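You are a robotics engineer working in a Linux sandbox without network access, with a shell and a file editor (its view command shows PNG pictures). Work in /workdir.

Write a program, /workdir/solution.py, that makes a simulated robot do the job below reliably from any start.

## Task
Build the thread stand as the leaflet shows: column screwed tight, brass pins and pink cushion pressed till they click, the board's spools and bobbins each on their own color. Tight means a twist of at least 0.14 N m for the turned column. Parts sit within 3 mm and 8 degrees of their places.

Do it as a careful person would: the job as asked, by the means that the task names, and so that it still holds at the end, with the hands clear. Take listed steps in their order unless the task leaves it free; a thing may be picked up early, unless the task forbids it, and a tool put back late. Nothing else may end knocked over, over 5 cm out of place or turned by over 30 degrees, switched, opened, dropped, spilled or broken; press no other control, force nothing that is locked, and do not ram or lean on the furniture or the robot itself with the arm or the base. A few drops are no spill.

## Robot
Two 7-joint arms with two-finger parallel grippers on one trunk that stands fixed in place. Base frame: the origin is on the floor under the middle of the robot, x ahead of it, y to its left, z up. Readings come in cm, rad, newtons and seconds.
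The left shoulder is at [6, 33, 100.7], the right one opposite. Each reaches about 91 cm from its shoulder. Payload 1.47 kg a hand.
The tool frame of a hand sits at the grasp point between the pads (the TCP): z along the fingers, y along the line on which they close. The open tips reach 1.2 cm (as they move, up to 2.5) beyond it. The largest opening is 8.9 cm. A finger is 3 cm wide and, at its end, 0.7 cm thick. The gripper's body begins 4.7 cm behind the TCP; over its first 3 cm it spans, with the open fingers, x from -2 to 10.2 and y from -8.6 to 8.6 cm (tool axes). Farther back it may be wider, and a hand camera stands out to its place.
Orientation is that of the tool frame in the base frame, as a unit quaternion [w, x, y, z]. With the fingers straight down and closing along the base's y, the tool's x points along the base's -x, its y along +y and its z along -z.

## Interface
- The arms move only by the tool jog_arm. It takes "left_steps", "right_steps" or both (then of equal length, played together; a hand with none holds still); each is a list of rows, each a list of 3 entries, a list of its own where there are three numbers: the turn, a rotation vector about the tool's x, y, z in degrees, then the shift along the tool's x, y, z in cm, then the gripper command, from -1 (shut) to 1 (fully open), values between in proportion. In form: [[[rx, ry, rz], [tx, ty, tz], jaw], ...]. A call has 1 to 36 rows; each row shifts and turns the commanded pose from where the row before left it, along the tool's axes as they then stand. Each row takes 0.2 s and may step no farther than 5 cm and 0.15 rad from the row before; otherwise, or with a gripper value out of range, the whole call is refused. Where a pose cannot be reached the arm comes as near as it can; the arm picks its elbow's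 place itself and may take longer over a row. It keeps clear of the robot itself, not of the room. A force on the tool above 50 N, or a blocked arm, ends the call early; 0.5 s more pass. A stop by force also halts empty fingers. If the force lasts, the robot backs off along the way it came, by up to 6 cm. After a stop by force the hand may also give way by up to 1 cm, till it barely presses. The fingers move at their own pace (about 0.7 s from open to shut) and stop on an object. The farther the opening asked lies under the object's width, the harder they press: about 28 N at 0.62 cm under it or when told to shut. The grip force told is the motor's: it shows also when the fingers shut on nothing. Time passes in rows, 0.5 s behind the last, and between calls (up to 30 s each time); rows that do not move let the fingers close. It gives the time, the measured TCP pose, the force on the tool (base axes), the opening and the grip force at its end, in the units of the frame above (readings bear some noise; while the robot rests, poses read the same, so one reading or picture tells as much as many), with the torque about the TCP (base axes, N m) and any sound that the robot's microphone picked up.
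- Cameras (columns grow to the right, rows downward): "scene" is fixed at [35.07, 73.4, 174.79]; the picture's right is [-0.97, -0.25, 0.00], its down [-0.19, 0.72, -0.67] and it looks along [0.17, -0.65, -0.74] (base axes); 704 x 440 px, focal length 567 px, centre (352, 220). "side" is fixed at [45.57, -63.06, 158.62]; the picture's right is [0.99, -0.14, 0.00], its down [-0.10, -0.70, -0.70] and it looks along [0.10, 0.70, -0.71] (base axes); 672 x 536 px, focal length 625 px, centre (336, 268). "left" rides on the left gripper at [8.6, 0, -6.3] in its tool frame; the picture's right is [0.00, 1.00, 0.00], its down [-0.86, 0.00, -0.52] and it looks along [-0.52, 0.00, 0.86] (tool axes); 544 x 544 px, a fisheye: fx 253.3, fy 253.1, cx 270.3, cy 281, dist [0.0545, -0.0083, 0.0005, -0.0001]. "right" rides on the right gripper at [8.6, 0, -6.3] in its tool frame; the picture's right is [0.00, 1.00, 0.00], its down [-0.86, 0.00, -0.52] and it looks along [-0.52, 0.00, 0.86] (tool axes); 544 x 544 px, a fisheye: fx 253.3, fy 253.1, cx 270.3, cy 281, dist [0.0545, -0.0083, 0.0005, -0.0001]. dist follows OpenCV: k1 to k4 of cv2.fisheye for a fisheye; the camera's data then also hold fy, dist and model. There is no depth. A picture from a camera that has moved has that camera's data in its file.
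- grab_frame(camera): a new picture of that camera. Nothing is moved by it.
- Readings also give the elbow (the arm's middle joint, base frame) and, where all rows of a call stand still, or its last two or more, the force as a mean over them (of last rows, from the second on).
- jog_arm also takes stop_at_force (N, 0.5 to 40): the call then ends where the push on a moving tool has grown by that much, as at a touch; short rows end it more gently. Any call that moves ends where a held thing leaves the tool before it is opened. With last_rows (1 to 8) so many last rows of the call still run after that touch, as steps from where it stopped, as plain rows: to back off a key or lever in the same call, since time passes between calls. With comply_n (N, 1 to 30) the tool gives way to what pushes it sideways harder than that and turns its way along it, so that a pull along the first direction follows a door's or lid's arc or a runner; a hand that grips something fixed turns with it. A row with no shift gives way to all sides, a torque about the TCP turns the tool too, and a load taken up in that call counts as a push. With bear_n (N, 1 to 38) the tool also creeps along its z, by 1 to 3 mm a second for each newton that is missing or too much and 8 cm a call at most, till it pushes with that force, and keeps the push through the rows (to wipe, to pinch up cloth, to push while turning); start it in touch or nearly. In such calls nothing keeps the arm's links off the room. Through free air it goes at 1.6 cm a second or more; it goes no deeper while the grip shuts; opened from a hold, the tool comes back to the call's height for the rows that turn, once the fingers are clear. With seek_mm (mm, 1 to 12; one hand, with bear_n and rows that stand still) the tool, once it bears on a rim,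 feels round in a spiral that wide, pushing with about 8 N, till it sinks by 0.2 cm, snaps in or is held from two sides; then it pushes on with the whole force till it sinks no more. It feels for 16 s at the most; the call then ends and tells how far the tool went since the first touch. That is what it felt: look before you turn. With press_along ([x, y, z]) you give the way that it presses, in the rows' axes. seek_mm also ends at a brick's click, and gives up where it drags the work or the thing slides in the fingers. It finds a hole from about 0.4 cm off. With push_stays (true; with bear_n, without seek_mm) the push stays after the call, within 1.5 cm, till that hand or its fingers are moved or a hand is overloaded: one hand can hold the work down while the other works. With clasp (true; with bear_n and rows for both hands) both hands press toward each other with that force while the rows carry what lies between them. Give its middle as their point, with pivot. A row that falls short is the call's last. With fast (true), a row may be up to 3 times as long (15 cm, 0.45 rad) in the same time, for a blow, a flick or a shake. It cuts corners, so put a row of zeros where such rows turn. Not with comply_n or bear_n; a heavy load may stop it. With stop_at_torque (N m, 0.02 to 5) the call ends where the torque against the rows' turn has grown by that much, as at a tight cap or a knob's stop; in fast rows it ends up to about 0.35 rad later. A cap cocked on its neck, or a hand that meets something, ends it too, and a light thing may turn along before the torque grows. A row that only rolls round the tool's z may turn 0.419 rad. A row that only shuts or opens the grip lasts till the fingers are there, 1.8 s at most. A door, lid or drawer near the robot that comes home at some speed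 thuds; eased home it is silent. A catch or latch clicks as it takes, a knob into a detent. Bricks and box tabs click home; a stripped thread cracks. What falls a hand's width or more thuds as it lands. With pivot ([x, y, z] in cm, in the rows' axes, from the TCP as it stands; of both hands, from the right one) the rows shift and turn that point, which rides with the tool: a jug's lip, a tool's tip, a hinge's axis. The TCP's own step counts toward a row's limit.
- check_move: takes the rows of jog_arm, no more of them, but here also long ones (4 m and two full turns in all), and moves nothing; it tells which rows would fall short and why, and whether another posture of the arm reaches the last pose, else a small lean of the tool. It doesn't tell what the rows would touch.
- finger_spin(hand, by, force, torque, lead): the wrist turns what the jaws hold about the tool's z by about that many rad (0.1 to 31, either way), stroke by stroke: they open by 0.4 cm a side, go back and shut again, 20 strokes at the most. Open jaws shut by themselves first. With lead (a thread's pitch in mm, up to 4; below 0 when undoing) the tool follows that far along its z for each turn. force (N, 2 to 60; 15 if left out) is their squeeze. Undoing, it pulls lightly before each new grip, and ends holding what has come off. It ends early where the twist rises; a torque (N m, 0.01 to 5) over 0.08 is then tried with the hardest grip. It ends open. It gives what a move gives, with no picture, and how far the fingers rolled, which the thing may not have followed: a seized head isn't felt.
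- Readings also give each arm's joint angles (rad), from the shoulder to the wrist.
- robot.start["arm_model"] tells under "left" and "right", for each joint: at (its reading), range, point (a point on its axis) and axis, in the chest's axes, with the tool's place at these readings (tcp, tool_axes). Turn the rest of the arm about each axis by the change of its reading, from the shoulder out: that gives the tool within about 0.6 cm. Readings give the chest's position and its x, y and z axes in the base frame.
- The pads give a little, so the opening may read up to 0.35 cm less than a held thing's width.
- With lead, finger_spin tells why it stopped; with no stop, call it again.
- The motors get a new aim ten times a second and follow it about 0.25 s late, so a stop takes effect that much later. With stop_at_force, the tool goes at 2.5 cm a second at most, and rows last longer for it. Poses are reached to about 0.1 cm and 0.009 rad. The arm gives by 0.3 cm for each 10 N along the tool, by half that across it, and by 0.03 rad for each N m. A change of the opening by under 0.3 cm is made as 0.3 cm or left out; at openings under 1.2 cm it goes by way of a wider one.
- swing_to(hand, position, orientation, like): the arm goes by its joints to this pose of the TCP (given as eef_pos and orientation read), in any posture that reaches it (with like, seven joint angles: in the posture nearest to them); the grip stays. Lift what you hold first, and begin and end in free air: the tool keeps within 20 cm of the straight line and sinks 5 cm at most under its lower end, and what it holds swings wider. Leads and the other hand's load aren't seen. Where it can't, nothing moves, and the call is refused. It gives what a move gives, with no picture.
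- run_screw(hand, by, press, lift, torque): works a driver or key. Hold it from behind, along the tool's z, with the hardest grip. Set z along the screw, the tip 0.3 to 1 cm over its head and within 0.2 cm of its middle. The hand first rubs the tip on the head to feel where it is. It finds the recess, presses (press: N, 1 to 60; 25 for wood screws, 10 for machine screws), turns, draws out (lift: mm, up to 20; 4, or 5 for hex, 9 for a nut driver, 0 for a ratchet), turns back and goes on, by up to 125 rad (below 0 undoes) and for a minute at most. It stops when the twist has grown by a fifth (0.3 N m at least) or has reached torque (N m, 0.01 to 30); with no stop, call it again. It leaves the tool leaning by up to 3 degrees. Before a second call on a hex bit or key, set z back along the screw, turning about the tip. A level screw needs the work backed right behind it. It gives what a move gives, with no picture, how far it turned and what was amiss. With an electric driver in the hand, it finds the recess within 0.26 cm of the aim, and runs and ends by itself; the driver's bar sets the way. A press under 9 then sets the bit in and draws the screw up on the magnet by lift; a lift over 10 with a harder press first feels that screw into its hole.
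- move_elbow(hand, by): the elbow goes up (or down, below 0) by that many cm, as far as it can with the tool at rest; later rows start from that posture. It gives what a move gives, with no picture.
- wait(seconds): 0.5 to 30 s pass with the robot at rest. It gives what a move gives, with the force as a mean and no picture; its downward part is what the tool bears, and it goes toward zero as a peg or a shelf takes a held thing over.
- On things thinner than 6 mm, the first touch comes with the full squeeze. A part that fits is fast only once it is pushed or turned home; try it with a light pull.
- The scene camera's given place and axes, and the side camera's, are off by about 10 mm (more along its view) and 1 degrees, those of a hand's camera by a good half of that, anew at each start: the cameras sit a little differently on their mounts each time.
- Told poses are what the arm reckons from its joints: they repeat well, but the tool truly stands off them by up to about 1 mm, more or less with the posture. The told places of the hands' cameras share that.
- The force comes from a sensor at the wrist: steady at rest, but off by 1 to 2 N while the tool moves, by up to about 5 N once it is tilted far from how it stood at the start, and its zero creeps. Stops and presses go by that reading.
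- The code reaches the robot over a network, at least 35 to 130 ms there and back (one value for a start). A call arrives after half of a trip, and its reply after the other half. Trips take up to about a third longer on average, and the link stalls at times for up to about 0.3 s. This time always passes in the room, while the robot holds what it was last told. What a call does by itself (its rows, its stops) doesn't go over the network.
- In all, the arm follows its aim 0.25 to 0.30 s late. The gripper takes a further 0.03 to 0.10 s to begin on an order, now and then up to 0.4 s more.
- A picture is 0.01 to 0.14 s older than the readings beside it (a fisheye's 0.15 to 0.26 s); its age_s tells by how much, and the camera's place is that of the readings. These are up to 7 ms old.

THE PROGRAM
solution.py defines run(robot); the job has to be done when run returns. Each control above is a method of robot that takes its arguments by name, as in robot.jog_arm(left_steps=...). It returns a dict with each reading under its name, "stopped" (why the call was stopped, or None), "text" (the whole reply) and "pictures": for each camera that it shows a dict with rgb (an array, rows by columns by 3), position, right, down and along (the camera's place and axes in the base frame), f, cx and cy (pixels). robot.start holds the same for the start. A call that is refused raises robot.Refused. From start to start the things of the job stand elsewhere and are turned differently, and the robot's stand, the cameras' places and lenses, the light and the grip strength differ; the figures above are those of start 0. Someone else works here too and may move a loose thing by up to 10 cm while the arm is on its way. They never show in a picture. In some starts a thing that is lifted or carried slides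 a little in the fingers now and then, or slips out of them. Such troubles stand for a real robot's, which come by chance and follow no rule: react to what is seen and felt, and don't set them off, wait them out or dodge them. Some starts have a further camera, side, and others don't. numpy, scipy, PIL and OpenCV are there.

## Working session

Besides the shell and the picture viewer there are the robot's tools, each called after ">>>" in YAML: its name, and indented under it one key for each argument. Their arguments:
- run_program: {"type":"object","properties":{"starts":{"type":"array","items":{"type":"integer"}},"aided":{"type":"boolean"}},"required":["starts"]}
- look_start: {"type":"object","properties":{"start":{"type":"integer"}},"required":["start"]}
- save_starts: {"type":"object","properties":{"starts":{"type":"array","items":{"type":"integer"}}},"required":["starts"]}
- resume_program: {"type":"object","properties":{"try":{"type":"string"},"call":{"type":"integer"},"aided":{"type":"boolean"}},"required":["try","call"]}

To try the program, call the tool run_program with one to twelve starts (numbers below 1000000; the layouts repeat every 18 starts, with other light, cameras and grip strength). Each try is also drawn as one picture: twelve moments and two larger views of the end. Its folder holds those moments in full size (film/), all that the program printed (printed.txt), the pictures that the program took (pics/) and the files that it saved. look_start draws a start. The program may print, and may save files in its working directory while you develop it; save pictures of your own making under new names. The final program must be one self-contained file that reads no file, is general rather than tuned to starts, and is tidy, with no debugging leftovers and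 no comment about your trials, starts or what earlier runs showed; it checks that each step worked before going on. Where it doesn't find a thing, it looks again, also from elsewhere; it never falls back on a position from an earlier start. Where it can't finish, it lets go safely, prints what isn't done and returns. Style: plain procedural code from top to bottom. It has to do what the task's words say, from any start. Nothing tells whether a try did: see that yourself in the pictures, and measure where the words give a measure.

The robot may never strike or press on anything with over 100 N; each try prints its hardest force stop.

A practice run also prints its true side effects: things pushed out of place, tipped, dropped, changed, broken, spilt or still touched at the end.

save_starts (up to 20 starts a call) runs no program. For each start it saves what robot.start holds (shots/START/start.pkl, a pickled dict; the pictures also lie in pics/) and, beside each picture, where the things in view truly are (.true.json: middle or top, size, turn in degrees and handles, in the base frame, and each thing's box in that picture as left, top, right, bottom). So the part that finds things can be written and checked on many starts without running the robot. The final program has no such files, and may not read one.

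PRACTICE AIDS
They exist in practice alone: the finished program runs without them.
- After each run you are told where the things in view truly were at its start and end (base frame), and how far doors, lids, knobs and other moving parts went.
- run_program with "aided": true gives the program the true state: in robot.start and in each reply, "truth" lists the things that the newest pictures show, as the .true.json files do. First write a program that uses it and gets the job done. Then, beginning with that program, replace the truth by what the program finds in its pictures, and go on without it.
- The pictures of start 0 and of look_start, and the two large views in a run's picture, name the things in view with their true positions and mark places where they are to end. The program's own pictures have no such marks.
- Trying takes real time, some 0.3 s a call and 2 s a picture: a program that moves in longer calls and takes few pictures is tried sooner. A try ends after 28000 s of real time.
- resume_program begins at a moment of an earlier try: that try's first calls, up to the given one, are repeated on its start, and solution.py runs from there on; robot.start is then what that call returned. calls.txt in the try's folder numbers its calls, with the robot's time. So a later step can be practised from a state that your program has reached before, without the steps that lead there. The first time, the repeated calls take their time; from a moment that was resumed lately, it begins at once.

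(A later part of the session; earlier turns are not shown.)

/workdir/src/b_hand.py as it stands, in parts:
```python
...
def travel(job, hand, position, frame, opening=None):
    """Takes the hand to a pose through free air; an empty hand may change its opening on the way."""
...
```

```bash
cd /workdir; cat src/a_head.py src/b_hand.py
```

```text
"""Builds the thread stand in the leaflet's order: column, pins, spools, bobbins, collar, cushion.

Lengths are in cm. A part is a body of revolution, placed by the middle of its foot and by its
axis from foot to top. The dict "job" carries the robot, its last reading and all that was seen.
"""
import itertools

import cv2
import numpy as np
from scipy.optimize import least_squares
from scipy.spatial.transform import Rotation

HANDS = ("left", "right")
COLOURS = ("yellow", "red", "green", "blue")
UP = np.array([0.0, 0.0, 1.0])
FINGERS_DOWN = np.diag([1.0, -1.0, -1.0])

# hull: cylinders (radius, from, to) that enclose the part; band: the stretch that the pads hold,
# with its width; least: the shortest line of contact that holds it; tilt: how far from upright it
# may be let go and still settles on its foot; two_way: either end may be the foot.
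KINDS = {
    "column": dict(hull=[(1.48, 0, 2.0), (1.3, 0, 9.1), (0.38, 9.1, 10.4)], band=(3.95, 8.55),
                   width=2.55, least=2.0, tilt=0, two_way=False),
    "pin": dict(hull=[(0.25, 0, 7.6)], band=(4.2, 7.6),
                width=0.5, least=1.6, tilt=0, two_way=True),
    "spool": dict(hull=[(1.6, 0, 4.0)], band=(0.0, 4.0),
                  width=3.1, least=1.4, tilt=10, two_way=True),
    "bobbin": dict(hull=[(1.0, 0, 1.2)], band=(0.0, 1.2),
                   width=2.0, least=0.7, tilt=30, two_way=True),
    "collar": dict(hull=[(2.8, 0, 1.6)], band=(0.3, 1.6),
                   width=5.55, least=0.7, tilt=30, two_way=False),
    "cushion": dict(hull=[(1.8, 0, 4.1), (2.35, 0.8, 3.8)], band=(1.3, 3.1),
                    width=4.65, least=1.1, tilt=10, two_way=False),
}

# The workplace in the frame of the base's top face: boxes as (from, to) along x, y and z.
BOARD = ((-10.0, 12.0), (-33.0, 33.0), (-4.0, -2.0))
TABLE = ((-14.0, 60.0), (-90.0, 90.0), (-9.0, -2.9))
PLATE = ((-6.6, 6.6), (-6.6, 6.6), (-4.0, 0.0))
FIXTURES = (
    BOARD, TABLE, PLATE,
    ((-7.8, 7.8), (-3.1, 3.1), (-4.0, -1.0)),      # jig
    ((-3.1, 3.1), (-7.8, 7.8), (-4.0, -1.0)),
    ((-7.0, -4.6), (-29.0, -10.4), (-4.0, -0.4)),  # pin rack
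    ((10.1, 12.0), (-20.3, 20.3), (-4.0, -0.4)),   # the leaflet's ledge
    ((27.0, 60.0), (-90.0, 90.0), (-4.0, 40.0)),   # the machines at the back
)
LEAFLET = dict(foot=np.array([11.0, 0.0, -2.0]), lean=np.radians(27), half_width=20.9, length=33.0)
WOOL_CONE = dict(foot=np.array([23.0, -27.0, -2.9]), radius=4.8, height=15.5)
HOLES = dict(yellow=(-4.1, -4.1), red=(-4.1, 4.1), green=(4.1, -4.1), blue=(4.1, 4.1))
DOT_RADIUS = 2.14

# Paints as (hue from, hue to, least saturation), once a picture is balanced on the board's grey.
BOARD_GREY = (0.485, 0.5, 0.515)
PAINTS = dict(yellow=(43, 66, 0.33), red=(-14, 8, 0.35), green=(95, 170, 0.25), blue=(205, 245, 0.3),
              pink=(305, 346, 0.3), wood=(9, 27, 0.4), brass=(30, 50, 0.55))


# ---------------------------------------------------------------- geometry

def unit(v):
    v = np.asarray(v, float)
    return v / np.maximum(np.linalg.norm(v, axis=-1, keepdims=True), 1e-9)


def turn(rotvec):
    return Rotation.from_rotvec(rotvec).as_matrix()


def angle_between(a, b):
    return np.degrees(np.arccos(np.clip(np.sum(unit(a) * unit(b), axis=-1), -1, 1)))


def frame_along(axis, beside=(0.0, 1.0, 0.0)):
    """Frames whose z is the axis and whose y lies as near to `beside` as it can."""
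    z = unit(axis)
    x = np.cross(beside, z)
    x = unit(np.where(np.linalg.norm(x, axis=-1, keepdims=True) < 0.05, np.cross(UP, z), x))
    return np.stack([x, np.cross(z, x), z], axis=-1)


def length_of(kind):
    return max(top for _, _, top in KINDS[kind]["hull"])


def radius_of(kind):
    return max(radius for radius, _, _ in KINDS[kind]["hull"])


def middle_of(part):
    return part["foot"] + part["axis"] * length_of(part["kind"]) / 2


def name_of(part):
    return (part.get("colour", "") + " " + part["kind"]).strip()


def placed(part, foot, axis):
    return dict(part, foot=np.asarray(foot, float), axis=unit(axis))


def reversed_part(part):
    return placed(part, part["foot"] + part["axis"] * length_of(part["kind"]), -part["axis"])


def on_stand(job, point):
    """A point of the base's frame, in the robot's frame."""
    return job["stand"]["origin"] + np.asarray(point, float) @ job["stand"]["axes"].T


def in_stand(job, point):
    return (point - job["stand"]["origin"]) @ job["stand"]["axes"]


def corner_distance(*excesses):
    """Signed distance from a shape, given how far a point lies beyond each pair of its faces."""
    outside = np.sqrt(sum(np.maximum(e, 0) ** 2 for e in excesses))
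    return outside + np.minimum(np.maximum.reduce(excesses), 0)


def box_distance(points, box):
    return corner_distance(*[np.abs(points[..., i] - (a + b) / 2) - (b - a) / 2
                             for i, (a, b) in enumerate(box)])


def hull_distance(points, foot, axis, hull):
    offset = points - foot.astype(points.dtype)
    along = offset @ axis.astype(points.dtype)
    across = np.sqrt(np.maximum(np.einsum("...i,...i", offset, offset) - along ** 2, 0))
    return np.minimum.reduce([corner_distance(across - r, np.abs(along - (a + b) / 2) - (b - a) / 2)
                              for r, a, b in hull])


def part_distance(points, part):
    return hull_distance(points, part["foot"], part["axis"], KINDS[part["kind"]]["hull"])


def fixture_distance(job, points):
    local = in_stand(job, points).astype(np.float32)
    found = [box_distance(local, box) for box in FIXTURES]
    found.append(hull_distance(local, WOOL_CONE["foot"], UP, [(WOOL_CONE["radius"], 0, WOOL_CONE["height"])]))
    x, y, z = np.moveaxis(local - LEAFLET["foot"].astype(np.float32), -1, 0)
    sin, cos = float(np.sin(LEAFLET["lean"])), float(np.cos(LEAFLET["lean"]))
    found.append(corner_distance(z * sin - x * cos, np.abs(y) - LEAFLET["half_width"],
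                                 x * sin + z * cos - LEAFLET["length"]))
    return np.minimum.reduce(found)


def scene_distance(job, points, parts):
    """Distance of points from the fixtures and from these parts."""
    points = np.asarray(points, np.float32)
    flat = points.reshape(-1, 3)
    distance = fixture_distance(job, flat)
    for part in parts:
        reach = np.hypot(length_of(part["kind"]) / 2, radius_of(part["kind"])) + 7
        offset = flat - middle_of(part).astype(np.float32)
        near = np.einsum("ij,ij->i", offset, offset) < reach ** 2
        distance[near] = np.minimum(distance[near], part_distance(flat[near], part))
    return distance.reshape(points.shape[:-1])


def other_parts(job, part=None):
    """The parts whose place is known, without this one."""
    return [p for p in job["parts"] if "foot" in p and (part is None or p["id"] != part["id"])]


# ---------------------------------------------------------------- the hand and what it may touch

def tip_reach(width):
    """How far the finger tips stand beyond the TCP at this opening."""
    return np.sqrt(5.5 ** 2 - (width / 2 - 0.9) ** 2) - 3.0


def finger_balls(width):
    """Balls (x, y, z, radius) in the tool frame that fill both fingers."""
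    pad, tip = width / 2, tip_reach(width)
    balls = [(x, pad + y, tip, 0) for x in (-1.5, 0, 1.5) for y in (0, 0.7)]
    balls += [(x, pad + 1.35, tip - 1.1, 0) for x in (-1.5, 0, 1.5)]
    balls += [(x, pad + 0.35, tip - 0.55, 0.35) for x in (-1.15, -0.55, 0, 0.55, 1.15)]
    balls += [(x, pad + 0.68, tip - z, 0.7) for x in (-0.9, 0, 0.9) for z in (1.6, 2.5, 3.4, 4.2)]
    return np.array([(x, side * y, z, r) for x, y, z, r in balls for side in (-1, 1)])


def body_balls(width):
    """Balls that fill the links, the gripper's body, its camera and the wrist."""
    pad, tip = width / 2, tip_reach(width)
    bend = np.arcsin((pad - 0.9) / 5.5) + 0.42
    knuckle = np.array([3.5 + 5 * np.sin(bend), -9.1 + 5 * np.cos(bend)])
    joint, root = np.array([pad + 2.6, tip - 6.1]), np.array([pad + 1.1, tip - 4.6])
    links = [(0, *knuckle, 0.9), (0, *(knuckle + joint) / 2, 0.9), (0, *(knuckle + (3.5, -9.1)) / 2, 0.9)]
    links += [(x, *at, 0.9) for x in (-0.7, 0.7) for at in (joint, root, (joint + root) / 2, (root + (2, -7.6)) / 2)]
    balls = [(x, side * y, z, r) for x, y, z, r in links for side in (-1, 1)]
    balls += [(x, y, -5.6, 1.0) for x in (-1.5, -0.5, 0.5, 1.5) for y in np.linspace(-4.2, 4.2, 8)]
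    balls += [(0, y, z, r) for y, z, r in [(-2.6, -8, 3.0), (0, -8, 3.0), (2.6, -8, 3.0), (-1.7, -11, 3.5), (1.7, -11, 3.5)]]
    balls += [(0, 0, -14, 4.4), (0, 0, -17, 5.4), (0, 0, -21, 5), (0, 0, -25, 5)]
    balls += [(-4.4, y, z, 1.5) for y in (-0.8, 0.8) for z in (-8.6, -10.9)]
    balls += [(9.2, 0, -7.9, 2.2), (7.2, 0, -9.9, 0.8), (5.9, 0, -10.9, 0.8), (4.6, 0, -11.9, 0.8)]
    return np.array(balls)


def part_balls(part):
    """Points on the rims of a part, as balls without size."""
    angles = np.arange(10) * np.pi / 5
    ring = np.c_[np.cos(angles), np.sin(angles), 0 * angles] @ frame_along(part["axis"]).T
    points = [part["foot"] + height * part["axis"] + radius * ring
              for radius, low, high in KINDS[part["kind"]]["hull"]
              for height in np.linspace(low, high, 2 + int((high - low) / 1.5))]
    return np.pad(np.concatenate(points), ((0, 0), (0, 1)))


def ball_clearance(job, positions, frames, balls, parts):
    """For each tool pose, the least room between these balls and the scene."""
    least = []
    for i in range(0, len(positions), 500):
        points = positions[i:i + 500, None] + balls[:, :3] @ frames[i:i + 500].transpose(0, 2, 1)
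        least.append((scene_distance(job, points, parts) - balls[:, 3]).min(axis=1))
    return np.concatenate(least) if least else np.zeros(0)


def wrist_clearance(job, positions, frames):
    """The room under the last joint, which may hang 7.6 cm below the axis of a leaning tool."""
    along = frames[:, :, 2]
    joint = positions - 24.7 * along - 7.6 * (UP - along * along[:, 2:])
    return scene_distance(job, joint, other_parts(job)) - 6.0


def reach_margin(job, hand, positions, frames):
    """How much farther the arm could stretch at these tool poses."""
    along = frames[..., 2]
    wrist = positions - 24.7 * along - job["shoulder"][hand]
    axial = np.sum(wrist * along, axis=-1)
    radial = np.sqrt(np.maximum(np.sum(wrist ** 2, axis=-1) - axial ** 2, 0))
    return 64.6 - np.hypot(axial, radial - 7.6)


def bearing(job, hand, positions):
    offset = positions - job["shoulder"][hand]
    return np.arctan2(offset[..., 1], offset[..., 0])


def coordinates(job, hand, positions, frames):
    """Tool poses as (x, y, z, lean about x, lean about y, roll); roll counts from the arm's bearing."""
    along = frames[..., 2]
    lean = unit(np.cross(-UP, along)) * np.arccos(np.clip(-along[..., 2:], -1, 1))
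    side = np.einsum("...ji,...j->...i", turn(lean), frames[..., 0])
    roll = np.arctan2(side[..., 1], side[..., 0]) - bearing(job, hand, positions)
    return np.concatenate([positions, lean[..., :2], ((roll + np.pi) % (2 * np.pi) - np.pi)[..., None]], axis=-1)


def poses_at(job, hand, coords):
    positions = coords[..., :3]
    yaw = coords[..., 5] + bearing(job, hand, positions)
    lean = np.concatenate([coords[..., 3:5], 0 * coords[..., :1]], axis=-1)
    return positions, turn(lean) @ turn(yaw[..., None] * UP) @ FINGERS_DOWN


def comfort(job, hand, positions, frames, rise):
    """How well the arm can take these poses and rise from them; -inf where it cannot."""
    coords = coordinates(job, hand, positions, frames)
    reach = np.minimum(reach_margin(job, hand, positions, frames),
                       reach_margin(job, hand, positions + rise * UP, frames))
    lean, roll = np.degrees(np.hypot(coords[:, 3], coords[:, 4])), np.degrees(np.abs(coords[:, 5]))
    score = 0.3 * np.minimum(reach, 2.5) - (lean / 60) ** 2 - 0.4 * (roll / 140) ** 2
    return np.where((reach > 0.6) & (lean < 72) & (roll < 145), score, -np.inf)


# ---------------------------------------------------------------- moving

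def call(job, control, **arguments):
    reply = getattr(job["robot"], control)(**arguments)
    job["reading"] = reply
    return reply


def pose_of(job, hand):
    w, x, y, z = job["reading"][hand + "_orientation"]
    return np.array(job["reading"][hand + "_eef_pos"]), Rotation.from_quat([x, y, z, w]).as_matrix()


def width_of(job, hand):
    return job["reading"][hand + "_width"]


def force_on(job, hand):
    return np.array(job["reading"].get(hand + "_mean force", job["reading"][hand + "_force"]))


def rows_through(job, hand, positions, frames):
    """The rows that lead from the present pose through these poses."""
    position, frame = pose_of(job, hand)
    rows = []
    for next_position, next_frame in zip(positions, frames):
        rotation = Rotation.from_matrix(frame.T @ next_frame).as_rotvec(degrees=True)
        rows.append([rotation.tolist(), ((next_position - position) @ frame).tolist(), job["jaw"][hand]])
        position, frame = next_position, next_frame
    return rows


def still_rows(job, hand, count):
    return [[[0, 0, 0], [0, 0, 0], job["jaw"][hand]] for _ in range(count)]


def jog(job, hand, rows, **options):
    """Plays rows; returns why they were stopped, or None."""
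    for i in range(0, len(rows), 36):
        stopped = call(job, "jog_arm", **{hand + "_steps": rows[i:i + 36]}, **options)["stopped"]
        if stopped:
            return stopped
    return None


def shift(job, hand, offset, step=1.0, **options):
    """Moves the tool along a straight line without turning it."""
    count = max(1, int(np.ceil(np.linalg.norm(offset) / step)))
    row = [[0, 0, 0], (np.asarray(offset) @ pose_of(job, hand)[1] / count).tolist(), job["jaw"][hand]]
    return jog(job, hand, [row] * count, **options)


def set_opening(job, hand, width):
    job["jaw"][hand] = float(np.clip(width / 4.44 - 1, -1, 1))
    jog(job, hand, still_rows(job, hand, 1))


def spread(waypoints, step, step_angle):
    """Coordinates along the straight stretches between waypoints, without the first."""
    coords = []
    for a, b in zip(waypoints, waypoints[1:]):
        distance = np.linalg.norm(b[:3] - a[:3])
        angle = np.linalg.norm(b[3:] - a[3:]) + distance / 40
        count = int(np.ceil(max(distance / step, angle / step_angle, 1e-6)))
        coords += [a + (b - a) * (i + 1) / count for i in range(count)]
    return np.array(coords)


def move_straight(job, hand, position, frame, step=2.0, **options):
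    ends = [coordinates(job, hand, *pose_of(job, hand)), coordinates(job, hand, position, frame)]
    return jog(job, hand, rows_through(job, hand, *poses_at(job, hand, spread(ends, step, 0.13))), **options)


def settle_at(job, hand, position, frame, **options):
    """Goes to a nearby pose and corrects what the joints' steps leave over."""
    stopped = move_straight(job, hand, position, frame, **options)
    for _ in range(2):
        if stopped or np.linalg.norm(pose_of(job, hand)[0] - position) < 0.08:
            break
        stopped = move_straight(job, hand, position, frame, **options)
    return stopped


def routes(job, hand, start, goal, loaded):
    """Waypoint lists from start to goal, the short and low ones first."""
    rng = np.random.default_rng(0)
    found = []
    for trial in range(500):
        boldness = min(1.0, trial / 250)
        first, last = start.copy(), goal.copy()
        level = min(start[2], goal[2]) + rng.uniform(0, 8 + 14 * boldness)
        for point in (first, last):
            if rng.random() < 0.3:
                point[:3] -= poses_at(job, hand, point)[1][:, 2] * rng.uniform(2, 8)
            else:
                point[2] = max(point[2], level - rng.uniform(0, 8) * rng.integers(2))
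        via = first + (last - first) * rng.uniform(0.1, 0.9)
        if rng.random() < 0.7:
            via[2] = max(via[2], level)
            via[:2] += rng.normal((-4, 0), 5) * boldness
            via[3:] = first[3:] + (last[3:] - first[3:]) * rng.random(3)
            heading = bearing(job, hand, via[:3])
            via[3:5] += np.array([np.sin(heading), -np.cos(heading)]) * rng.uniform(0, 0.6) * boldness
        found.append(np.array([start, first, via, last, goal]))
    found.append(np.array([start, *np.linspace(start, goal, 5)[1:]]))
    found = np.array(found)
    steps = np.diff(found, axis=1)
    lengths = np.linalg.norm(steps[..., :3], axis=2) + 4 * np.linalg.norm(steps[..., 3:], axis=2)
    heights = (found[:, 1:, 2] + found[:, :-1, 2]) / 2 - min(start[2], goal[2])
    cost = (lengths * (1 + (0.15 if loaded else 0) * heights)).sum(axis=1)
    return found[np.argsort(cost)]


def in_reach(job, hand, positions, frames):
    """Asks the robot whether the arm can follow these poses."""
    keep = np.unique(np.linspace(len(positions) - 1, 0, min(30, len(positions))).round().astype(int))
    rows = rows_through(job, hand, positions[keep], frames[keep])
    return "fall short" not in job["robot"].check_move(**{hand + "_steps": rows})["text"]


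def find_route(job, hand, position, frame, width):
    """Coordinates of a way to this pose on which the hand and its load touch nothing, or None."""
    load = job["load"][hand]
    parts = other_parts(job, load)
    balls = [finger_balls(width), body_balls(width)] + ([part_balls(load)] if load else [])
    balls = np.concatenate(balls)
    start, goal = coordinates(job, hand, *pose_of(job, hand)), coordinates(job, hand, position, frame)
    ends = ball_clearance(job, *poses_at(job, hand, np.array([start, goal])), balls, parts)
    refusals = 0
    for waypoints in routes(job, hand, start, goal, load is not None):
        coords = spread(waypoints, 1.0, 0.07)
        positions, frames = poses_at(job, hand, coords)
        if reach_margin(job, hand, positions, frames).min() < 0.3:
            continue
        if load:
            carried = in_stand(job, positions + frames @ middle_of(load))[:, 0]
            if carried.min() < min(carried[0], carried[-1], BOARD[0][0] + 3) - 0.3:
                continue
        needed = np.minimum.reduce([ends[0] - 0.15 + 0.2 * np.linalg.norm(positions - start[:3], axis=1),
                                    ends[1] - 0.15 + 0.2 * np.linalg.norm(positions - goal[:3], axis=1),
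                                    np.full(len(coords), 1.3)])
        if any((ball_clearance(job, positions[i::4], frames[i::4], balls, parts) < needed[i::4]).any() for i in range(4)):
            continue
        if wrist_clearance(job, positions, frames).min() < 0:
            continue
        if in_reach(job, hand, positions, frames):
            return waypoints
        refusals += 1
        if refusals > 5:
            break
    return None


def travel(job, hand, position, frame, opening=None):
    """Takes the hand to a pose through free air; an empty hand may change its opening on the way."""
    width = width_of(job, hand)
    if opening is not None and opening < width - 0.3 and width > 8:
        set_opening(job, hand, opening)
        width = opening
    waypoints = find_route(job, hand, position, frame, width if opening is None else max(width, opening))
    if waypoints is None:
        return False
    if opening is not None:
        job["jaw"][hand] = float(np.clip(opening / 4.44 - 1, -1, 1))
    coords = spread(waypoints, 2.0 if job["load"][hand] else 3.5, 0.135)
    stopped = jog(job, hand, rows_through(job, hand, *poses_at(job, hand, coords)))
    return not stopped and np.linalg.norm(pose_of(job, hand)[0] - position) < 1.0
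```

```bash
cd /workdir; cat src/c_look.py src/d_plan.py
```

```text
# ---------------------------------------------------------------- pictures

def camera_of(job, view, mount=None):
    """Place and axes of a view's camera, corrected by how it truly sits on its hand."""
    mount = job["mount"][view["hand"]] if mount is None else mount
    return view["position"] + view["axes"] @ mount[:3], view["axes"] @ turn(mount[3:])


def bent(view, angle):
    k1, k2, k3, k4 = view["dist"]
    square = angle * angle
    return angle * (1 + square * (k1 + square * (k2 + square * (k3 + square * k4))))


def project(view, camera, points):
    local = (points - camera[0]) @ camera[1]
    radius = np.hypot(local[..., 0], local[..., 1]) + 1e-9
    scale = bent(view, np.minimum(np.arctan2(radius, local[..., 2]), 1.5)) / radius
    return local[..., :2] * scale[..., None] * view["focal"] + view["centre"]


def rays(view, camera, pixels):
    flat = (pixels - view["centre"]) / view["focal"]
    angles = np.linspace(0, 1.5, 300)
    angle = np.interp(np.linalg.norm(flat, axis=-1), bent(view, angles), angles)[..., None]
    return np.concatenate([unit(flat) * np.sin(angle), np.cos(angle)], axis=-1) @ camera[1].T


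def pixel_values(image, pixels):
    """Values at the nearest pixels; the picture's border stands for all that lies outside."""
    columns = np.clip(pixels[..., 0] + 0.5, 0, image.shape[1] - 1).astype(np.intp)
    rows = np.clip(pixels[..., 1] + 0.5, 0, image.shape[0] - 1).astype(np.intp)
    return image[rows, columns]


def clear_pixels(view, camera, tool, width):
    """Where a picture shows the room and not the gripper or the lens's rim."""
    height, breadth = view["shape"]
    clear = np.zeros((height, breadth), np.uint8)
    cv2.circle(clear, tuple(int(v) for v in view["centre"]), int(1.1 * view["focal"][0]), 1, -1)
    clear[[0, 1, -2, -1]] = clear[:, [0, 1, -2, -1]] = 0
    pad, tip = width / 2, tip_reach(width)
    for side in (-1, 1):
        fingers = [(x, side * (pad + y), tip - z) for x in (-1.5, 1.5)
                   for y, z in ((0, 0), (0.8, 0), (1.5, 1.2), (0, 3), (1.6, 3), (0, 5), (4, 5))]
        corners = project(view, camera, tool[0] + np.array(fingers) @ tool[1].T)
        cv2.fillConvexPoly(clear, cv2.convexHull(corners.round().astype(np.int32)), 0)
    clear[int(project(view, camera, tool[0] + tool[1] @ (2.4, 0, -4.2))[1]):] = 0
    return cv2.erode(clear, np.ones((5, 5), np.uint8)) > 0


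def grey_of(job, view, rgb):
    """The colour that the grey board has in this picture."""
    samples = rgb[::8, ::8][view["clear"][::8, ::8]]
    if "stand" in job:
        x, y = np.meshgrid(np.arange(-9.5, 9.6), np.arange(-32, 32.1))
        points = np.stack([x, y, 0 * x + BOARD[2][1]], axis=-1)[(np.abs(x) > 8.5) | (np.abs(y) > 9.5)]
        pixels = project(view, camera_of(job, view), on_stand(job, points))
        seen = pixel_values(view["clear"], pixels)
        if seen.sum() > 60:
            samples = pixel_values(rgb, pixels[seen])
    brightest = samples.max(axis=1)
    greyish = (samples.min(axis=1) > 0.7 * brightest) & (brightest > 50) & (brightest < 250)
    return np.median(samples[greyish], axis=0) if greyish.sum() > 20 else np.full(3, 140, np.float32)


def make_view(job, hand, picture, tool, width):
    """A picture with its camera, and with its colours balanced on the board."""
    left, _, right = np.linalg.svd(np.array([picture["right"], picture["down"], picture["along"]]).T)
    view = dict(hand=hand, position=np.array(picture["position"]), axes=left @ right, dist=picture["dist"],
                focal=np.array([picture["f"], picture["fy"]]), centre=np.array([picture["cx"], picture["cy"]]),
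                shape=picture["rgb"].shape[:2])
    view["clear"] = clear_pixels(view, camera_of(job, view), tool, width)
    rgb = cv2.GaussianBlur(picture["rgb"].astype(np.float32), (0, 0), 0.6)
    rgb = rgb * (np.float32(BOARD_GREY) / grey_of(job, view, rgb)).astype(np.float32)
    hue, saturation, value = cv2.split(cv2.cvtColor(rgb, cv2.COLOR_RGB2HSV))
    view["hsv"] = np.dstack([hue, saturation, value])
    view["paint"] = {}
    for name, (low, high, least) in PAINTS.items():
        off = np.abs((hue - (low + high) / 2 + 180) % 360 - 180) - (high - low) / 2
        share = np.clip(0.5 - off / 6, 0, 1) * np.clip(0.5 + (saturation - least) / 0.14, 0, 1)
        view["paint"][name] = (255 * share * np.clip((value - 0.04) / 0.06, 0, 1) * view["clear"]).astype(np.uint8)
    red, green, blue = cv2.split(np.log(rgb + 0.08))
    view["tones"] = np.dstack([(red + green + blue) / 4, red - green, (red + green) / 2 - blue])
    return view


def look(job, hand):
    picture = job["robot"].grab_frame(camera=hand)["pictures"][hand]
    return make_view(job, hand, picture, pose_of(job, hand), width_of(job, hand))


def nearest_edges(view, pixels, normals, reach):
    """Along each normal, the place and the strength of the best colour step within reach."""
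    steps = np.arange(-reach - 1.5, reach + 1.6, 0.5)
    line = (pixels[:, None] + steps[:, None] * normals[:, None]).astype(np.float32)
    tones = cv2.remap(view["tones"], line[..., 0], line[..., 1], cv2.INTER_LINEAR)
    rise = np.linalg.norm(tones[:, 4:] - tones[:, :-4], axis=2)
    before, middle, after, steps = rise[:, :-2], rise[:, 1:-1], rise[:, 2:], steps[3:-3]
    peaks = np.sqrt(middle) * (middle >= before) * (middle > after) * (1 - 0.5 * (steps / reach) ** 2)
    best = np.arange(len(pixels)), peaks.argmax(axis=1)
    bend = np.minimum(before[best] - 2 * middle[best] + after[best], -1e-6)
    offsets = steps[best[1]] + 0.25 * np.clip((before[best] - after[best]) / bend, -1, 1)
    strength = middle[best] * (peaks[best] > 0) * pixel_values(view["clear"], pixels)
    return pixels + offsets[:, None] * normals, strength


def normals_of(view, camera, points, tangents):
    """Pixels of points on an outline, with the outline's normals in the picture."""
    pixels = project(view, camera, points)
    along = unit(project(view, camera, points + 0.01 * tangents) - pixels)
    return pixels, np.c_[along[:, 1], -along[:, 0]]


# ---------------------------------------------------------------- finding the base and the cameras' mounts

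def ring(count):
    angles = np.arange(count) * 2 * np.pi / count
    return np.c_[np.cos(angles), np.sin(angles), 0 * angles]


def spots_of(view, colour, count):
    """Middles and areas of the largest spots of a colour."""
    mask = cv2.morphologyEx((view["paint"][colour] > 127).astype(np.uint8), cv2.MORPH_OPEN, np.ones((2, 2), np.uint8))
    _, _, stats, middles = cv2.connectedComponentsWithStats(mask)
    order = 1 + np.argsort(-stats[1:, cv2.CC_STAT_AREA])[:count]
    return [(middles[i] - 0.5, stats[i, cv2.CC_STAT_AREA]) for i in order if stats[i, cv2.CC_STAT_AREA] >= 12]


def stand_at(values):
    return dict(origin=np.array(values[:3]), axes=turn(values[3] * UP))


def find_base(job, view):
    """The base's frame from three of its dots, as (x, y, z, turn), or None."""
    camera, colours = camera_of(job, view), ("yellow", "green", "blue")
    model = np.array([complex(*HOLES[colour]) for colour in colours])
    best, least = None, 0.6
    for spots in itertools.product(*[spots_of(view, colour, 8) for colour in colours]):
        lines = rays(view, camera, np.array([middle for middle, _ in spots]))
        seen = (lines[:, 0] + 1j * lines[:, 1]) / np.maximum(-lines[:, 2], 0.05)
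        (scale, middle), *_ = np.linalg.lstsq(np.c_[model, np.ones(3)], seen, rcond=None)
        height = 1 / max(abs(scale), 1e-6)
        areas = np.array([area for _, area in spots]) / view["focal"].prod() * height ** 2 / np.abs(lines[:, 2]) ** 3
        misfit = np.abs(seen - scale * model - middle).max() * height + np.abs(np.sqrt(areas / np.pi) - DOT_RADIUS).mean()
        if misfit < least:
            best = np.r_[camera[0] + height * np.array([middle.real, middle.imag, -1]), np.angle(scale)]
            least = misfit
    return best


def calibrate(job, hand, views, base):
    """Fits the camera's mount and the base's frame to the dots; returns both and the misfit in pixels."""
    middles = np.array([(*HOLES[colour], 0) for colour in COLOURS])
    rims = (middles[:, None] + DOT_RADIUS * ring(40)).reshape(-1, 3)
    tangents = np.tile(np.cross(UP, ring(40)), (4, 1))

    def in_room(values, points):
        return values[6:9] + points @ turn(values[9] * UP).T

    def misfits(values, marks):
        found = [np.sum((project(view, camera_of(job, view, values[:6]), in_room(values, points)) - pixels) * normals, axis=1)
                 for view, points, pixels, normals in marks]
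        return np.concatenate(found + [values[:3] * 0.5, values[3:6] * 30])

    values = np.r_[job["mount"][hand], base]
    marks = []
    for view, (colour, middle) in itertools.product(views, zip(COLOURS, middles)):
        outline = project(view, camera_of(job, view), in_room(values, middle + DOT_RADIUS * ring(12)))
        area = cv2.contourArea(outline.astype(np.float32))
        for pixel, size in spots_of(view, colour, 4):
            if np.linalg.norm(pixel - outline.mean(axis=0)) < 0.7 * np.sqrt(area) and 0.7 < size / area < 1.3:
                marks.append((view, np.array([middle, middle]), np.array([pixel, pixel]), np.eye(2)))
    if len(marks) < 8:
        return None
    values = least_squares(misfits, values, args=(marks,), loss="soft_l1").x
    for reach in (5, 3, 2):
        marks = []
        for view in views:
            pixels, normals = normals_of(view, camera_of(job, view, values[:6]), in_room(values, rims),
                                         tangents @ turn(values[9] * UP).T)
            edges, strength = nearest_edges(view, pixels, normals, reach)
            marks.append((view, *(a[strength > 0.08] for a in (rims, edges, normals))))
        values = least_squares(misfits, values, args=(marks,), loss="cauchy", f_scale=0.6).x
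    return values[:6], values[6:], np.median(np.abs(misfits(values, marks)))

# ---------------------------------------------------------------- choosing grips

def holds_for(part):
    """The ways to hold a part: its foot and axis in the tool frame, and how firm each is.

    A hold is set by the slant of the fingers against the axis, by the height of their lowest
    corner over the foot, and by how far their farthest corner goes past the axis.
    """
    kind = KINDS[part["kind"]]
    low, high = kind["band"]
    if part["kind"] == "pin" and abs(part["axis"][2]) < 0.7:
        low = 2.6
    heights = 0.22 + np.arange(-12, 15) * np.clip((high - low) / 7, 0.16, 0.5)
    pasts = (0.16, 0.45, 0.75, 1.05, 1.3, 1.5, 1.9, 2.4)
    slant, height, past = (g.ravel() for g in np.meshgrid(np.radians(np.arange(-165, 181, 15)), heights, pasts))
    sin, cos, tip = np.sin(slant), np.cos(slant), tip_reach(kind["width"])
    axes = np.c_[sin, 0 * sin, -cos]
    across = np.c_[cos, 0 * sin, sin] * np.where(sin < -1e-6, -1, 1)[:, None]
    feet = tip * UP - (height + 1.5 * np.abs(sin))[:, None] * axes - (past - 1.5 * np.abs(cos))[:, None] * across
    line = feet[:, None] + np.linspace(low, high, 41)[:, None] * axes[:, None]
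    inside = np.minimum(tip - line[..., 2], 1.5 - np.abs(line[..., 0]))
    touching = (inside > 0.1) & (line[..., 2] > tip - 3.8)
    contact = touching.mean(axis=1) * (high - low)
    inside = (inside * touching).sum(axis=1) / np.maximum(touching.sum(axis=1), 1)
    aside = np.abs((line[..., 0] * touching).sum(axis=1)) / np.maximum(touching.sum(axis=1), 1)
    good = (contact >= kind["least"]) & (inside >= min(0.38, radius_of(part["kind"]) * 0.55))
    firmness = np.minimum(contact / kind["least"], 1.5) + 0.9 * np.minimum(inside, 0.9) - 0.3 * aside
    return feet[good], axes[good], firmness[good]


def poses_around(part, feet, axes, count=24):
    """For each hold, the tool poses round the part's axis at which the held part stands as `part` does."""
    beside = np.cross(UP, part["axis"]) if abs(part["axis"][2]) < 0.99 else (0, 1, 0)
    around = frame_along(part["axis"], unit(beside)) @ turn(np.arange(count)[:, None] * 2 * np.pi / count * UP)
    frames = around[None] @ frame_along(axes).transpose(0, 2, 1)[:, None]
    return part["foot"] - np.einsum("hkij,hj->hki", frames, feet), frames


def rate_poses(job, part, positions, frames, opening, rise, wanted=None, hands=HANDS):
    """Scores, for each hand, of tool poses that take or leave the part; -inf where they collide."""
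    shape = positions.shape[:-1]
    positions, frames = positions.reshape(-1, 3), frames.reshape(-1, 3, 3)
    scores = np.array([comfort(job, hand, positions, frames, rise) if hand in hands
                       else np.full(len(positions), -np.inf) for hand in HANDS])
    if wanted is not None:
        scores[~np.broadcast_to(wanted, (2,) + shape).reshape(2, -1)] = -np.inf
    alive = np.flatnonzero(np.isfinite(scores).any(axis=0))
    others = other_parts(job, part)
    room = np.full(len(positions), -np.inf)
    room[alive] = np.minimum(wrist_clearance(job, positions[alive], frames[alive]), 1.0)
    shut, wide = finger_balls(KINDS[part["kind"]]["width"]), finger_balls(opening)
    tips = np.concatenate([shut[:12], wide[:12]])
    checks = ((tips, [], 0.1, 2.0), (wide, others, 0.1, 1.0), (body_balls(opening), others + [part], 0.3, 1.0))
    for balls, parts, least, weight in checks:
        alive = alive[room[alive] > 0]
        room[alive] = np.minimum(room[alive], weight * (ball_clearance(job, positions[alive], frames[alive], balls, parts) - least))
    scores = np.where(room > 0, scores + 1.5 * np.sqrt(np.maximum(room, 0)), -np.inf)
    return scores.reshape((2,) + shape)


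def grip_options(job, part, opening):
    """All ways to take the part as it lies, with each hand's scores by hold and by turn."""
    options = []
    for version in [part, reversed_part(part)] if KINDS[part["kind"]]["two_way"] else [part]:
        if version["axis"][2] < -0.5 and KINDS[part["kind"]]["two_way"]:
            continue
        feet, axes, firmness = holds_for(version)
        positions, frames = poses_around(version, feet, axes)
        scores = rate_poses(job, version, positions, frames, opening, 3.5) + firmness[:, None]
        options.append(dict(part=version, feet=feet, axes=axes, positions=positions, frames=frames,
                            scores=scores, opening=opening))
    return options


def plans_to(job, options, goal, rise):
    """Plans that take the part with one grip to the goal, the best first."""
    plans = []
    for option in options:
        usable = np.isfinite(option["scores"]).any(axis=2)
        holds = np.flatnonzero(usable.any(axis=0))
        if not len(holds):
            continue
        positions, frames = poses_around(goal, option["feet"][holds], option["axes"][holds])
        ends = rate_poses(job, goal, positions, frames, option["opening"], rise, usable[:, holds, None])
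        totals = option["scores"][:, holds] + ends.max(axis=2, keepdims=True)
        for flat in np.argsort(-totals, axis=None)[:40]:
            side, index, around = np.unravel_index(flat, totals.shape)
            if np.isfinite(totals[side, index, around]):
                hold = holds[index]
                plans.append(dict(score=totals[side, index, around], hand=HANDS[side], part=option["part"], goal=goal,
                                  load=placed(option["part"], option["feet"][hold], option["axes"][hold]),
                                  position=option["positions"][hold, around], frame=option["frames"][hold, around],
                                  opening=option["opening"]))
    return sorted(plans, key=lambda plan: -plan["score"])


def leaving_poses(job, hand, goal, rise, opening):
    """Tool poses that put the hand's load at the goal, the best first."""
    load = job["load"][hand]
    positions, frames = poses_around(goal, load["foot"][None], load["axis"][None], 48)
    scores = rate_poses(job, goal, positions, frames, opening, rise, hands=[hand])[HANDS.index(hand), 0]
    roll = coordinates(job, hand, positions[0], frames[0])[:, 5] - coordinates(job, hand, *pose_of(job, hand))[5]
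    scores = scores - 0.1 * np.abs(roll)
    return [(positions[0, i], frames[0, i]) for i in np.argsort(-scores) if np.isfinite(scores[i])]
```

```bash
cd /workdir; cat src/x_truth.py src/x_survey.py tlook.py tplan.py build.py mont.py; ls runs/016_start0 runs/005_start0 shots/0 shots/0/pics
```

```text
def truth_parts(things):
    parts=[]
    for t in things:
        n=t['name']; kind=[k for k in ('collar','column','cushion','pin','spool','bobbin') if k in n]
        if not kind or 'base' in n: continue
        kind=kind[0]; a=np.radians(t['yaw']-90); b=np.radians(t['tilt'])
        axis=np.array([np.sin(b)*np.cos(a),np.sin(b)*np.sin(a),np.cos(b)])
        p=dict(kind=kind,axis=axis,foot=np.array(t['centre'])-axis*t['size'][2]/2,id=len(parts))
        if kind in('spool','bobbin'): p['colour']=n.split()[0]
        parts.append(p)
    return parts
def truth_job(robot,start,things):
    parts=truth_parts(things)
    pins=[p for p in parts if p['kind']=='pin']
    top=max(pins,key=lambda p:p['foot'][1])['foot']
    job=dict(robot=robot,reading=start,jaw={h:1 for h in HANDS},load={h:None for h in HANDS},parts=parts)
    job['shoulder']={h:np.array(start['arm_model'][h]['point'][0])+start['chest position'] for h in HANDS}
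    job['stand']=dict(origin=np.array([top[0]+5.8,top[1]+12.5,88.9]),axes=np.eye(3))
    return job

import pickle
CAMERA=np.array([8.6,0,-6.3])
def aimed(job,hand,target,roll,lean,side,distance):
    heading=bearing(job,hand,target)
    fwd=np.array([np.sin(heading),-np.cos(heading),0]); sd=np.array([np.cos(heading),np.sin(heading),0])
    frame=turn(np.radians(lean)*fwd+np.radians(side)*sd)@turn((heading+np.radians(roll))*UP)@FINGERS_DOWN
    return target-frame@(CAMERA+distance*np.array([-np.sin(.3),0,np.cos(.3)])),frame
SHOTS=[]
def shot(job,hand,tag):
    r=job['robot'].grab_frame(camera=hand); p=dict(r['pictures'][hand]); p.update(hand=hand,tag=tag,tool=pose_of(job,hand),width=width_of(job,hand),truth=r['truth']); SHOTS.append(p)
def park(job,hand):
    p,R=poses_at(job,hand,np.array([36,48 if hand=='left' else -48,112,0,0,0.]))
    print('park',travel(job,hand,p,R))
def run(robot):
    job=truth_job(robot,robot.start,robot.start['truth'])
    for h in HANDS: park(job,h)
    for hand,sg in (('left',1),('right',-1)):
        R=turn([0,-.6,0])@FINGERS_DOWN
        print('over',travel(job,hand,np.array([48,sg*8,110.]),R)); shot(job,hand,'over')
        for roll,lean,side,d in ((100,22,0,18),(0,45,0,22),(-100,22,0,18),(-40,25,sg*25,21)):
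            p,R=aimed(job,hand,on_stand(job,(0,0,0)),roll,lean,side,d)
            ok=travel(job,hand,p,R); print(hand,'cal',roll,lean,ok,p)
            if ok: shot(job,hand,'cal')
        for x,y,h,lean in ((2,9,22,19),(2,21,22,19),(2,33,22,19),(-11,33,21,40),(-11,17,21,40)):
            R=turn([0,-np.radians(lean),0])@FINGERS_DOWN; p=on_stand(job,(x,sg*y,h-2))-R@CAMERA
            ok=travel(job,hand,p,R); print(hand,'survey',x,y,ok)
            if ok: shot(job,hand,'survey')
        park(job,hand)
    pickle.dump(dict(shots=SHOTS,truth=robot.start['truth'],start={k:v for k,v in robot.start.items() if k!='pictures'}),open('shots.pkl','wb'))
import json,glob,pickle,sys,time,os
exec(''.join(open('src/'+f+'.py').read() for f in ('a_head','b_hand','c_look','c_parts','d_plan','x_truth') if os.path.exists('src/'+f+'.py')))
np.set_printoptions(precision=2,suppress=True,linewidth=170)
from mont import mont
def prepare(s,verbose=False):
    d=pickle.load(open(glob.glob(f'runs/01[67]_start{s}/shots.pkl')[0],'rb')); S=d['shots']
    T=truth_job(None,d['start'],d['truth'])
    job=dict(mount={h:np.zeros(6) for h in HANDS},shoulder=T['shoulder'],parts=[],load={h:None for h in HANDS})
    mk=lambda p:dict(make_view(job,p['hand'],p,p['tool'],p['width']),rgb=p['rgb'],tag=p['tag'])
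    bases=[]
    for h in HANDS:
        job.pop('stand',None)
        P=[p for p in S if p['hand']==h]; b=find_base(job,mk(P[0])); job['stand']=stand_at(b)
        m,b2,e=calibrate(job,h,[mk(p) for p in P[:7]],b); job['mount'][h]=m; bases.append(b2)
        if verbose: print(s,h,b[:3]-T['stand']['origin'],'->',b2[:3]-T['stand']['origin'],'%.2f'%np.degrees(b2[3]),m[:3],np.degrees(m[3:]),'%.2f'%e)
    job['stand']=stand_at(np.mean(bases,0))
    return job,[mk(p) for p in S],T
if __name__=='__main__':
    for s in range(9): prepare(s,True)
import json,glob,pickle,sys,time
exec(''.join(open('src/'+f+'.py').read() for f in ('a_head','b_hand','d_plan','x_truth')))
np.set_printoptions(precision=2,suppress=True)
def load(s):
    d=pickle.load(open(f'shots/{s}/start.pkl','rb')); seen={}
    for f in glob.glob(f'shots/{s}/pics/*.true.json'):
        for t in json.load(open(f))['things']: seen[(t['name'],tuple(t['centre']))]=t
    return truth_job(None,d,[seen[k] for k in sorted(seen)])
SG=dict(yellow=(-1,-1),red=(-1,1),green=(1,-1),blue=(1,1))
if __name__=='__main__':
  for s in map(int,sys.argv[1:]):
    job=load(s); print('start',s,job['stand']['origin'])
    P=job['parts']; pins=[p for p in P if p['kind']=='pin']
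    seq=[(p,(0,0,0),2.5) for p in P if p['kind']=='column']+[(p,(4.1*SG[c][0],4.1*SG[c][1],-1.2),2.2) for p,c in zip(pins[::-1],('blue','red','green','yellow'))]
    for k,z,r in (('spool',0,7.2),('bobbin',4,3.2)): seq+=[(p,(4.1*SG[p['colour']][0],4.1*SG[p['colour']][1],z),r) for p in P if p['kind']==k]
    seq+=[(p,(0,0,9.1),2.0) for p in P if p['kind']=='collar']+[(p,(0,0,9.5),2.0) for p in P if p['kind']=='cushion']
    for p,g,r in seq:
        t=time.time(); o=grip_options(job,p,KINDS[p['kind']]['width']+1.0); goal=placed(p,on_stand(job,g),UP)
        pl=plans_to(job,o,goal,r)
        n=sum(np.isfinite(x['scores']).sum(axis=(1,2)) for x in o)
        print('  ',name_of(p).ljust(14),'tilt %3d'%angle_between(p['axis'],UP),n,'%.1fs'%(time.time()-t),'NONE' if not pl else '%s score %.2f slant %d lean %d'%(pl[0]['hand'],pl[0]['score'],np.degrees(np.arctan2(pl[0]['load']['axis'][0],-pl[0]['load']['axis'][2])),angle_between(pl[0]['frame'][:,2],-UP)))
        p.update(goal)
import sys
# usage: build.py file1 file2 ... (names in src/, concatenated into solution.py)
open('solution.py','w').write(''.join(open('src/'+f+'.py').read() for f in sys.argv[1:]).rstrip()+'\n')
import sys,cv2,numpy as np
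def mont(files,out,cols,scale=1.0,crop=None,labels=None):
    ims=[]
    for i,f in enumerate(files):
        im=cv2.imread(f) if isinstance(f,str) else f
        if crop: im=im[crop[1]:crop[3],crop[0]:crop[2]]
        im=cv2.resize(im,None,fx=scale,fy=scale,interpolation=cv2.INTER_CUBIC if scale>1 else cv2.INTER_AREA)
        lab=labels[i] if labels else (f[-30:] if isinstance(f,str) else '')
        cv2.putText(im,lab,(3,14),0,0.45,(0,0,0),3);cv2.putText(im,lab,(3,14),0,0.45,(0,255,255),1)
        ims.append(im)
    h=max(i.shape[0] for i in ims);w=max(i.shape[1] for i in ims)
    rows=(len(ims)+cols-1)//cols
    M=np.zeros((rows*h,cols*w,3),np.uint8)
    for i,im in enumerate(ims): M[(i//cols)*h:(i//cols)*h+im.shape[0],(i%cols)*w:(i%cols)*w+im.shape[1]]=im
    cv2.imwrite(out,M)
if __name__=='__main__':
    mont(sys.argv[4:],sys.argv[1],int(sys.argv[2]),float(sys.argv[3]))
runs/005_start0:
calls.txt
film.png
printed.txt
shots.pkl
solution.py

runs/016_start0:
calls.txt
film.png
printed.txt
shots.pkl
solution.py

shots/0:
pics
start.pkl

shots/0/pics:
000_left.json
000_left.png
000_left.true.json
000_right.json
000_right.png
000_right.true.json
000_scene.json
000_scene.png
000_scene.true.json
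000_side.json
000_side.png
000_side.true.json
```

```bash
cd /workdir; python - <<'E'
s=open('src/x_survey.py').read()
s=s.replace("print('park',travel(job,hand,p,R))","travel(job,hand,p,R)").replace("print('over',travel(job,hand,np.array([48,sg*8,110.]),R));","travel(job,hand,np.array([48,sg*8,110.]),R);")
s=s.replace("; print(hand,'cal',roll,lean,ok,p)","\n            if not ok: print(hand,'cal',roll,lean)").replace("; print(hand,'survey',x,y,ok)","\n            if not ok: print(hand,'survey',x,y)")
open('src/x_survey.py','w').write(s)
E
python build.py a_head b_hand d_plan x_truth x_survey; python -c "import solution"; ls -la runs/016_start0 runs/005_start0
```

```text
runs/005_start0:
total 18344
drwxr-xr-x  2 agent agent     4096 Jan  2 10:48 .
drwxr-xr-x 27 agent agent     4096 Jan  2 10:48 ..
-rw-r--r--  1 agent agent     2099 Jan  1  1970 calls.txt
-rw-r--r--  1 agent agent  1759537 Jan  1  1970 film.png
-rw-r--r--  1 agent agent     9006 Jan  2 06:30 printed.txt
-rw-r--r--  1 agent agent 16989638 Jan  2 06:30 shots.pkl
-rw-r--r--  1 agent agent     4140 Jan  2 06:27 solution.py

runs/016_start0:
total 19324
drwxr-xr-x  2 agent agent     4096 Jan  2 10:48 .
drwxr-xr-x 27 agent agent     4096 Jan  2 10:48 ..
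-rw-r--r--  1 agent agent     1344 Jan  1  1970 calls.txt
-rw-r--r--  1 agent agent  1915379 Jan  1  1970 film.png
-rw-r--r--  1 agent agent      780 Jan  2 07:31 printed.txt
-rw-r--r--  1 agent agent 17822177 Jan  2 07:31 shots.pkl
-rw-r--r--  1 agent agent    28175 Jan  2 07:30 solution.py
```

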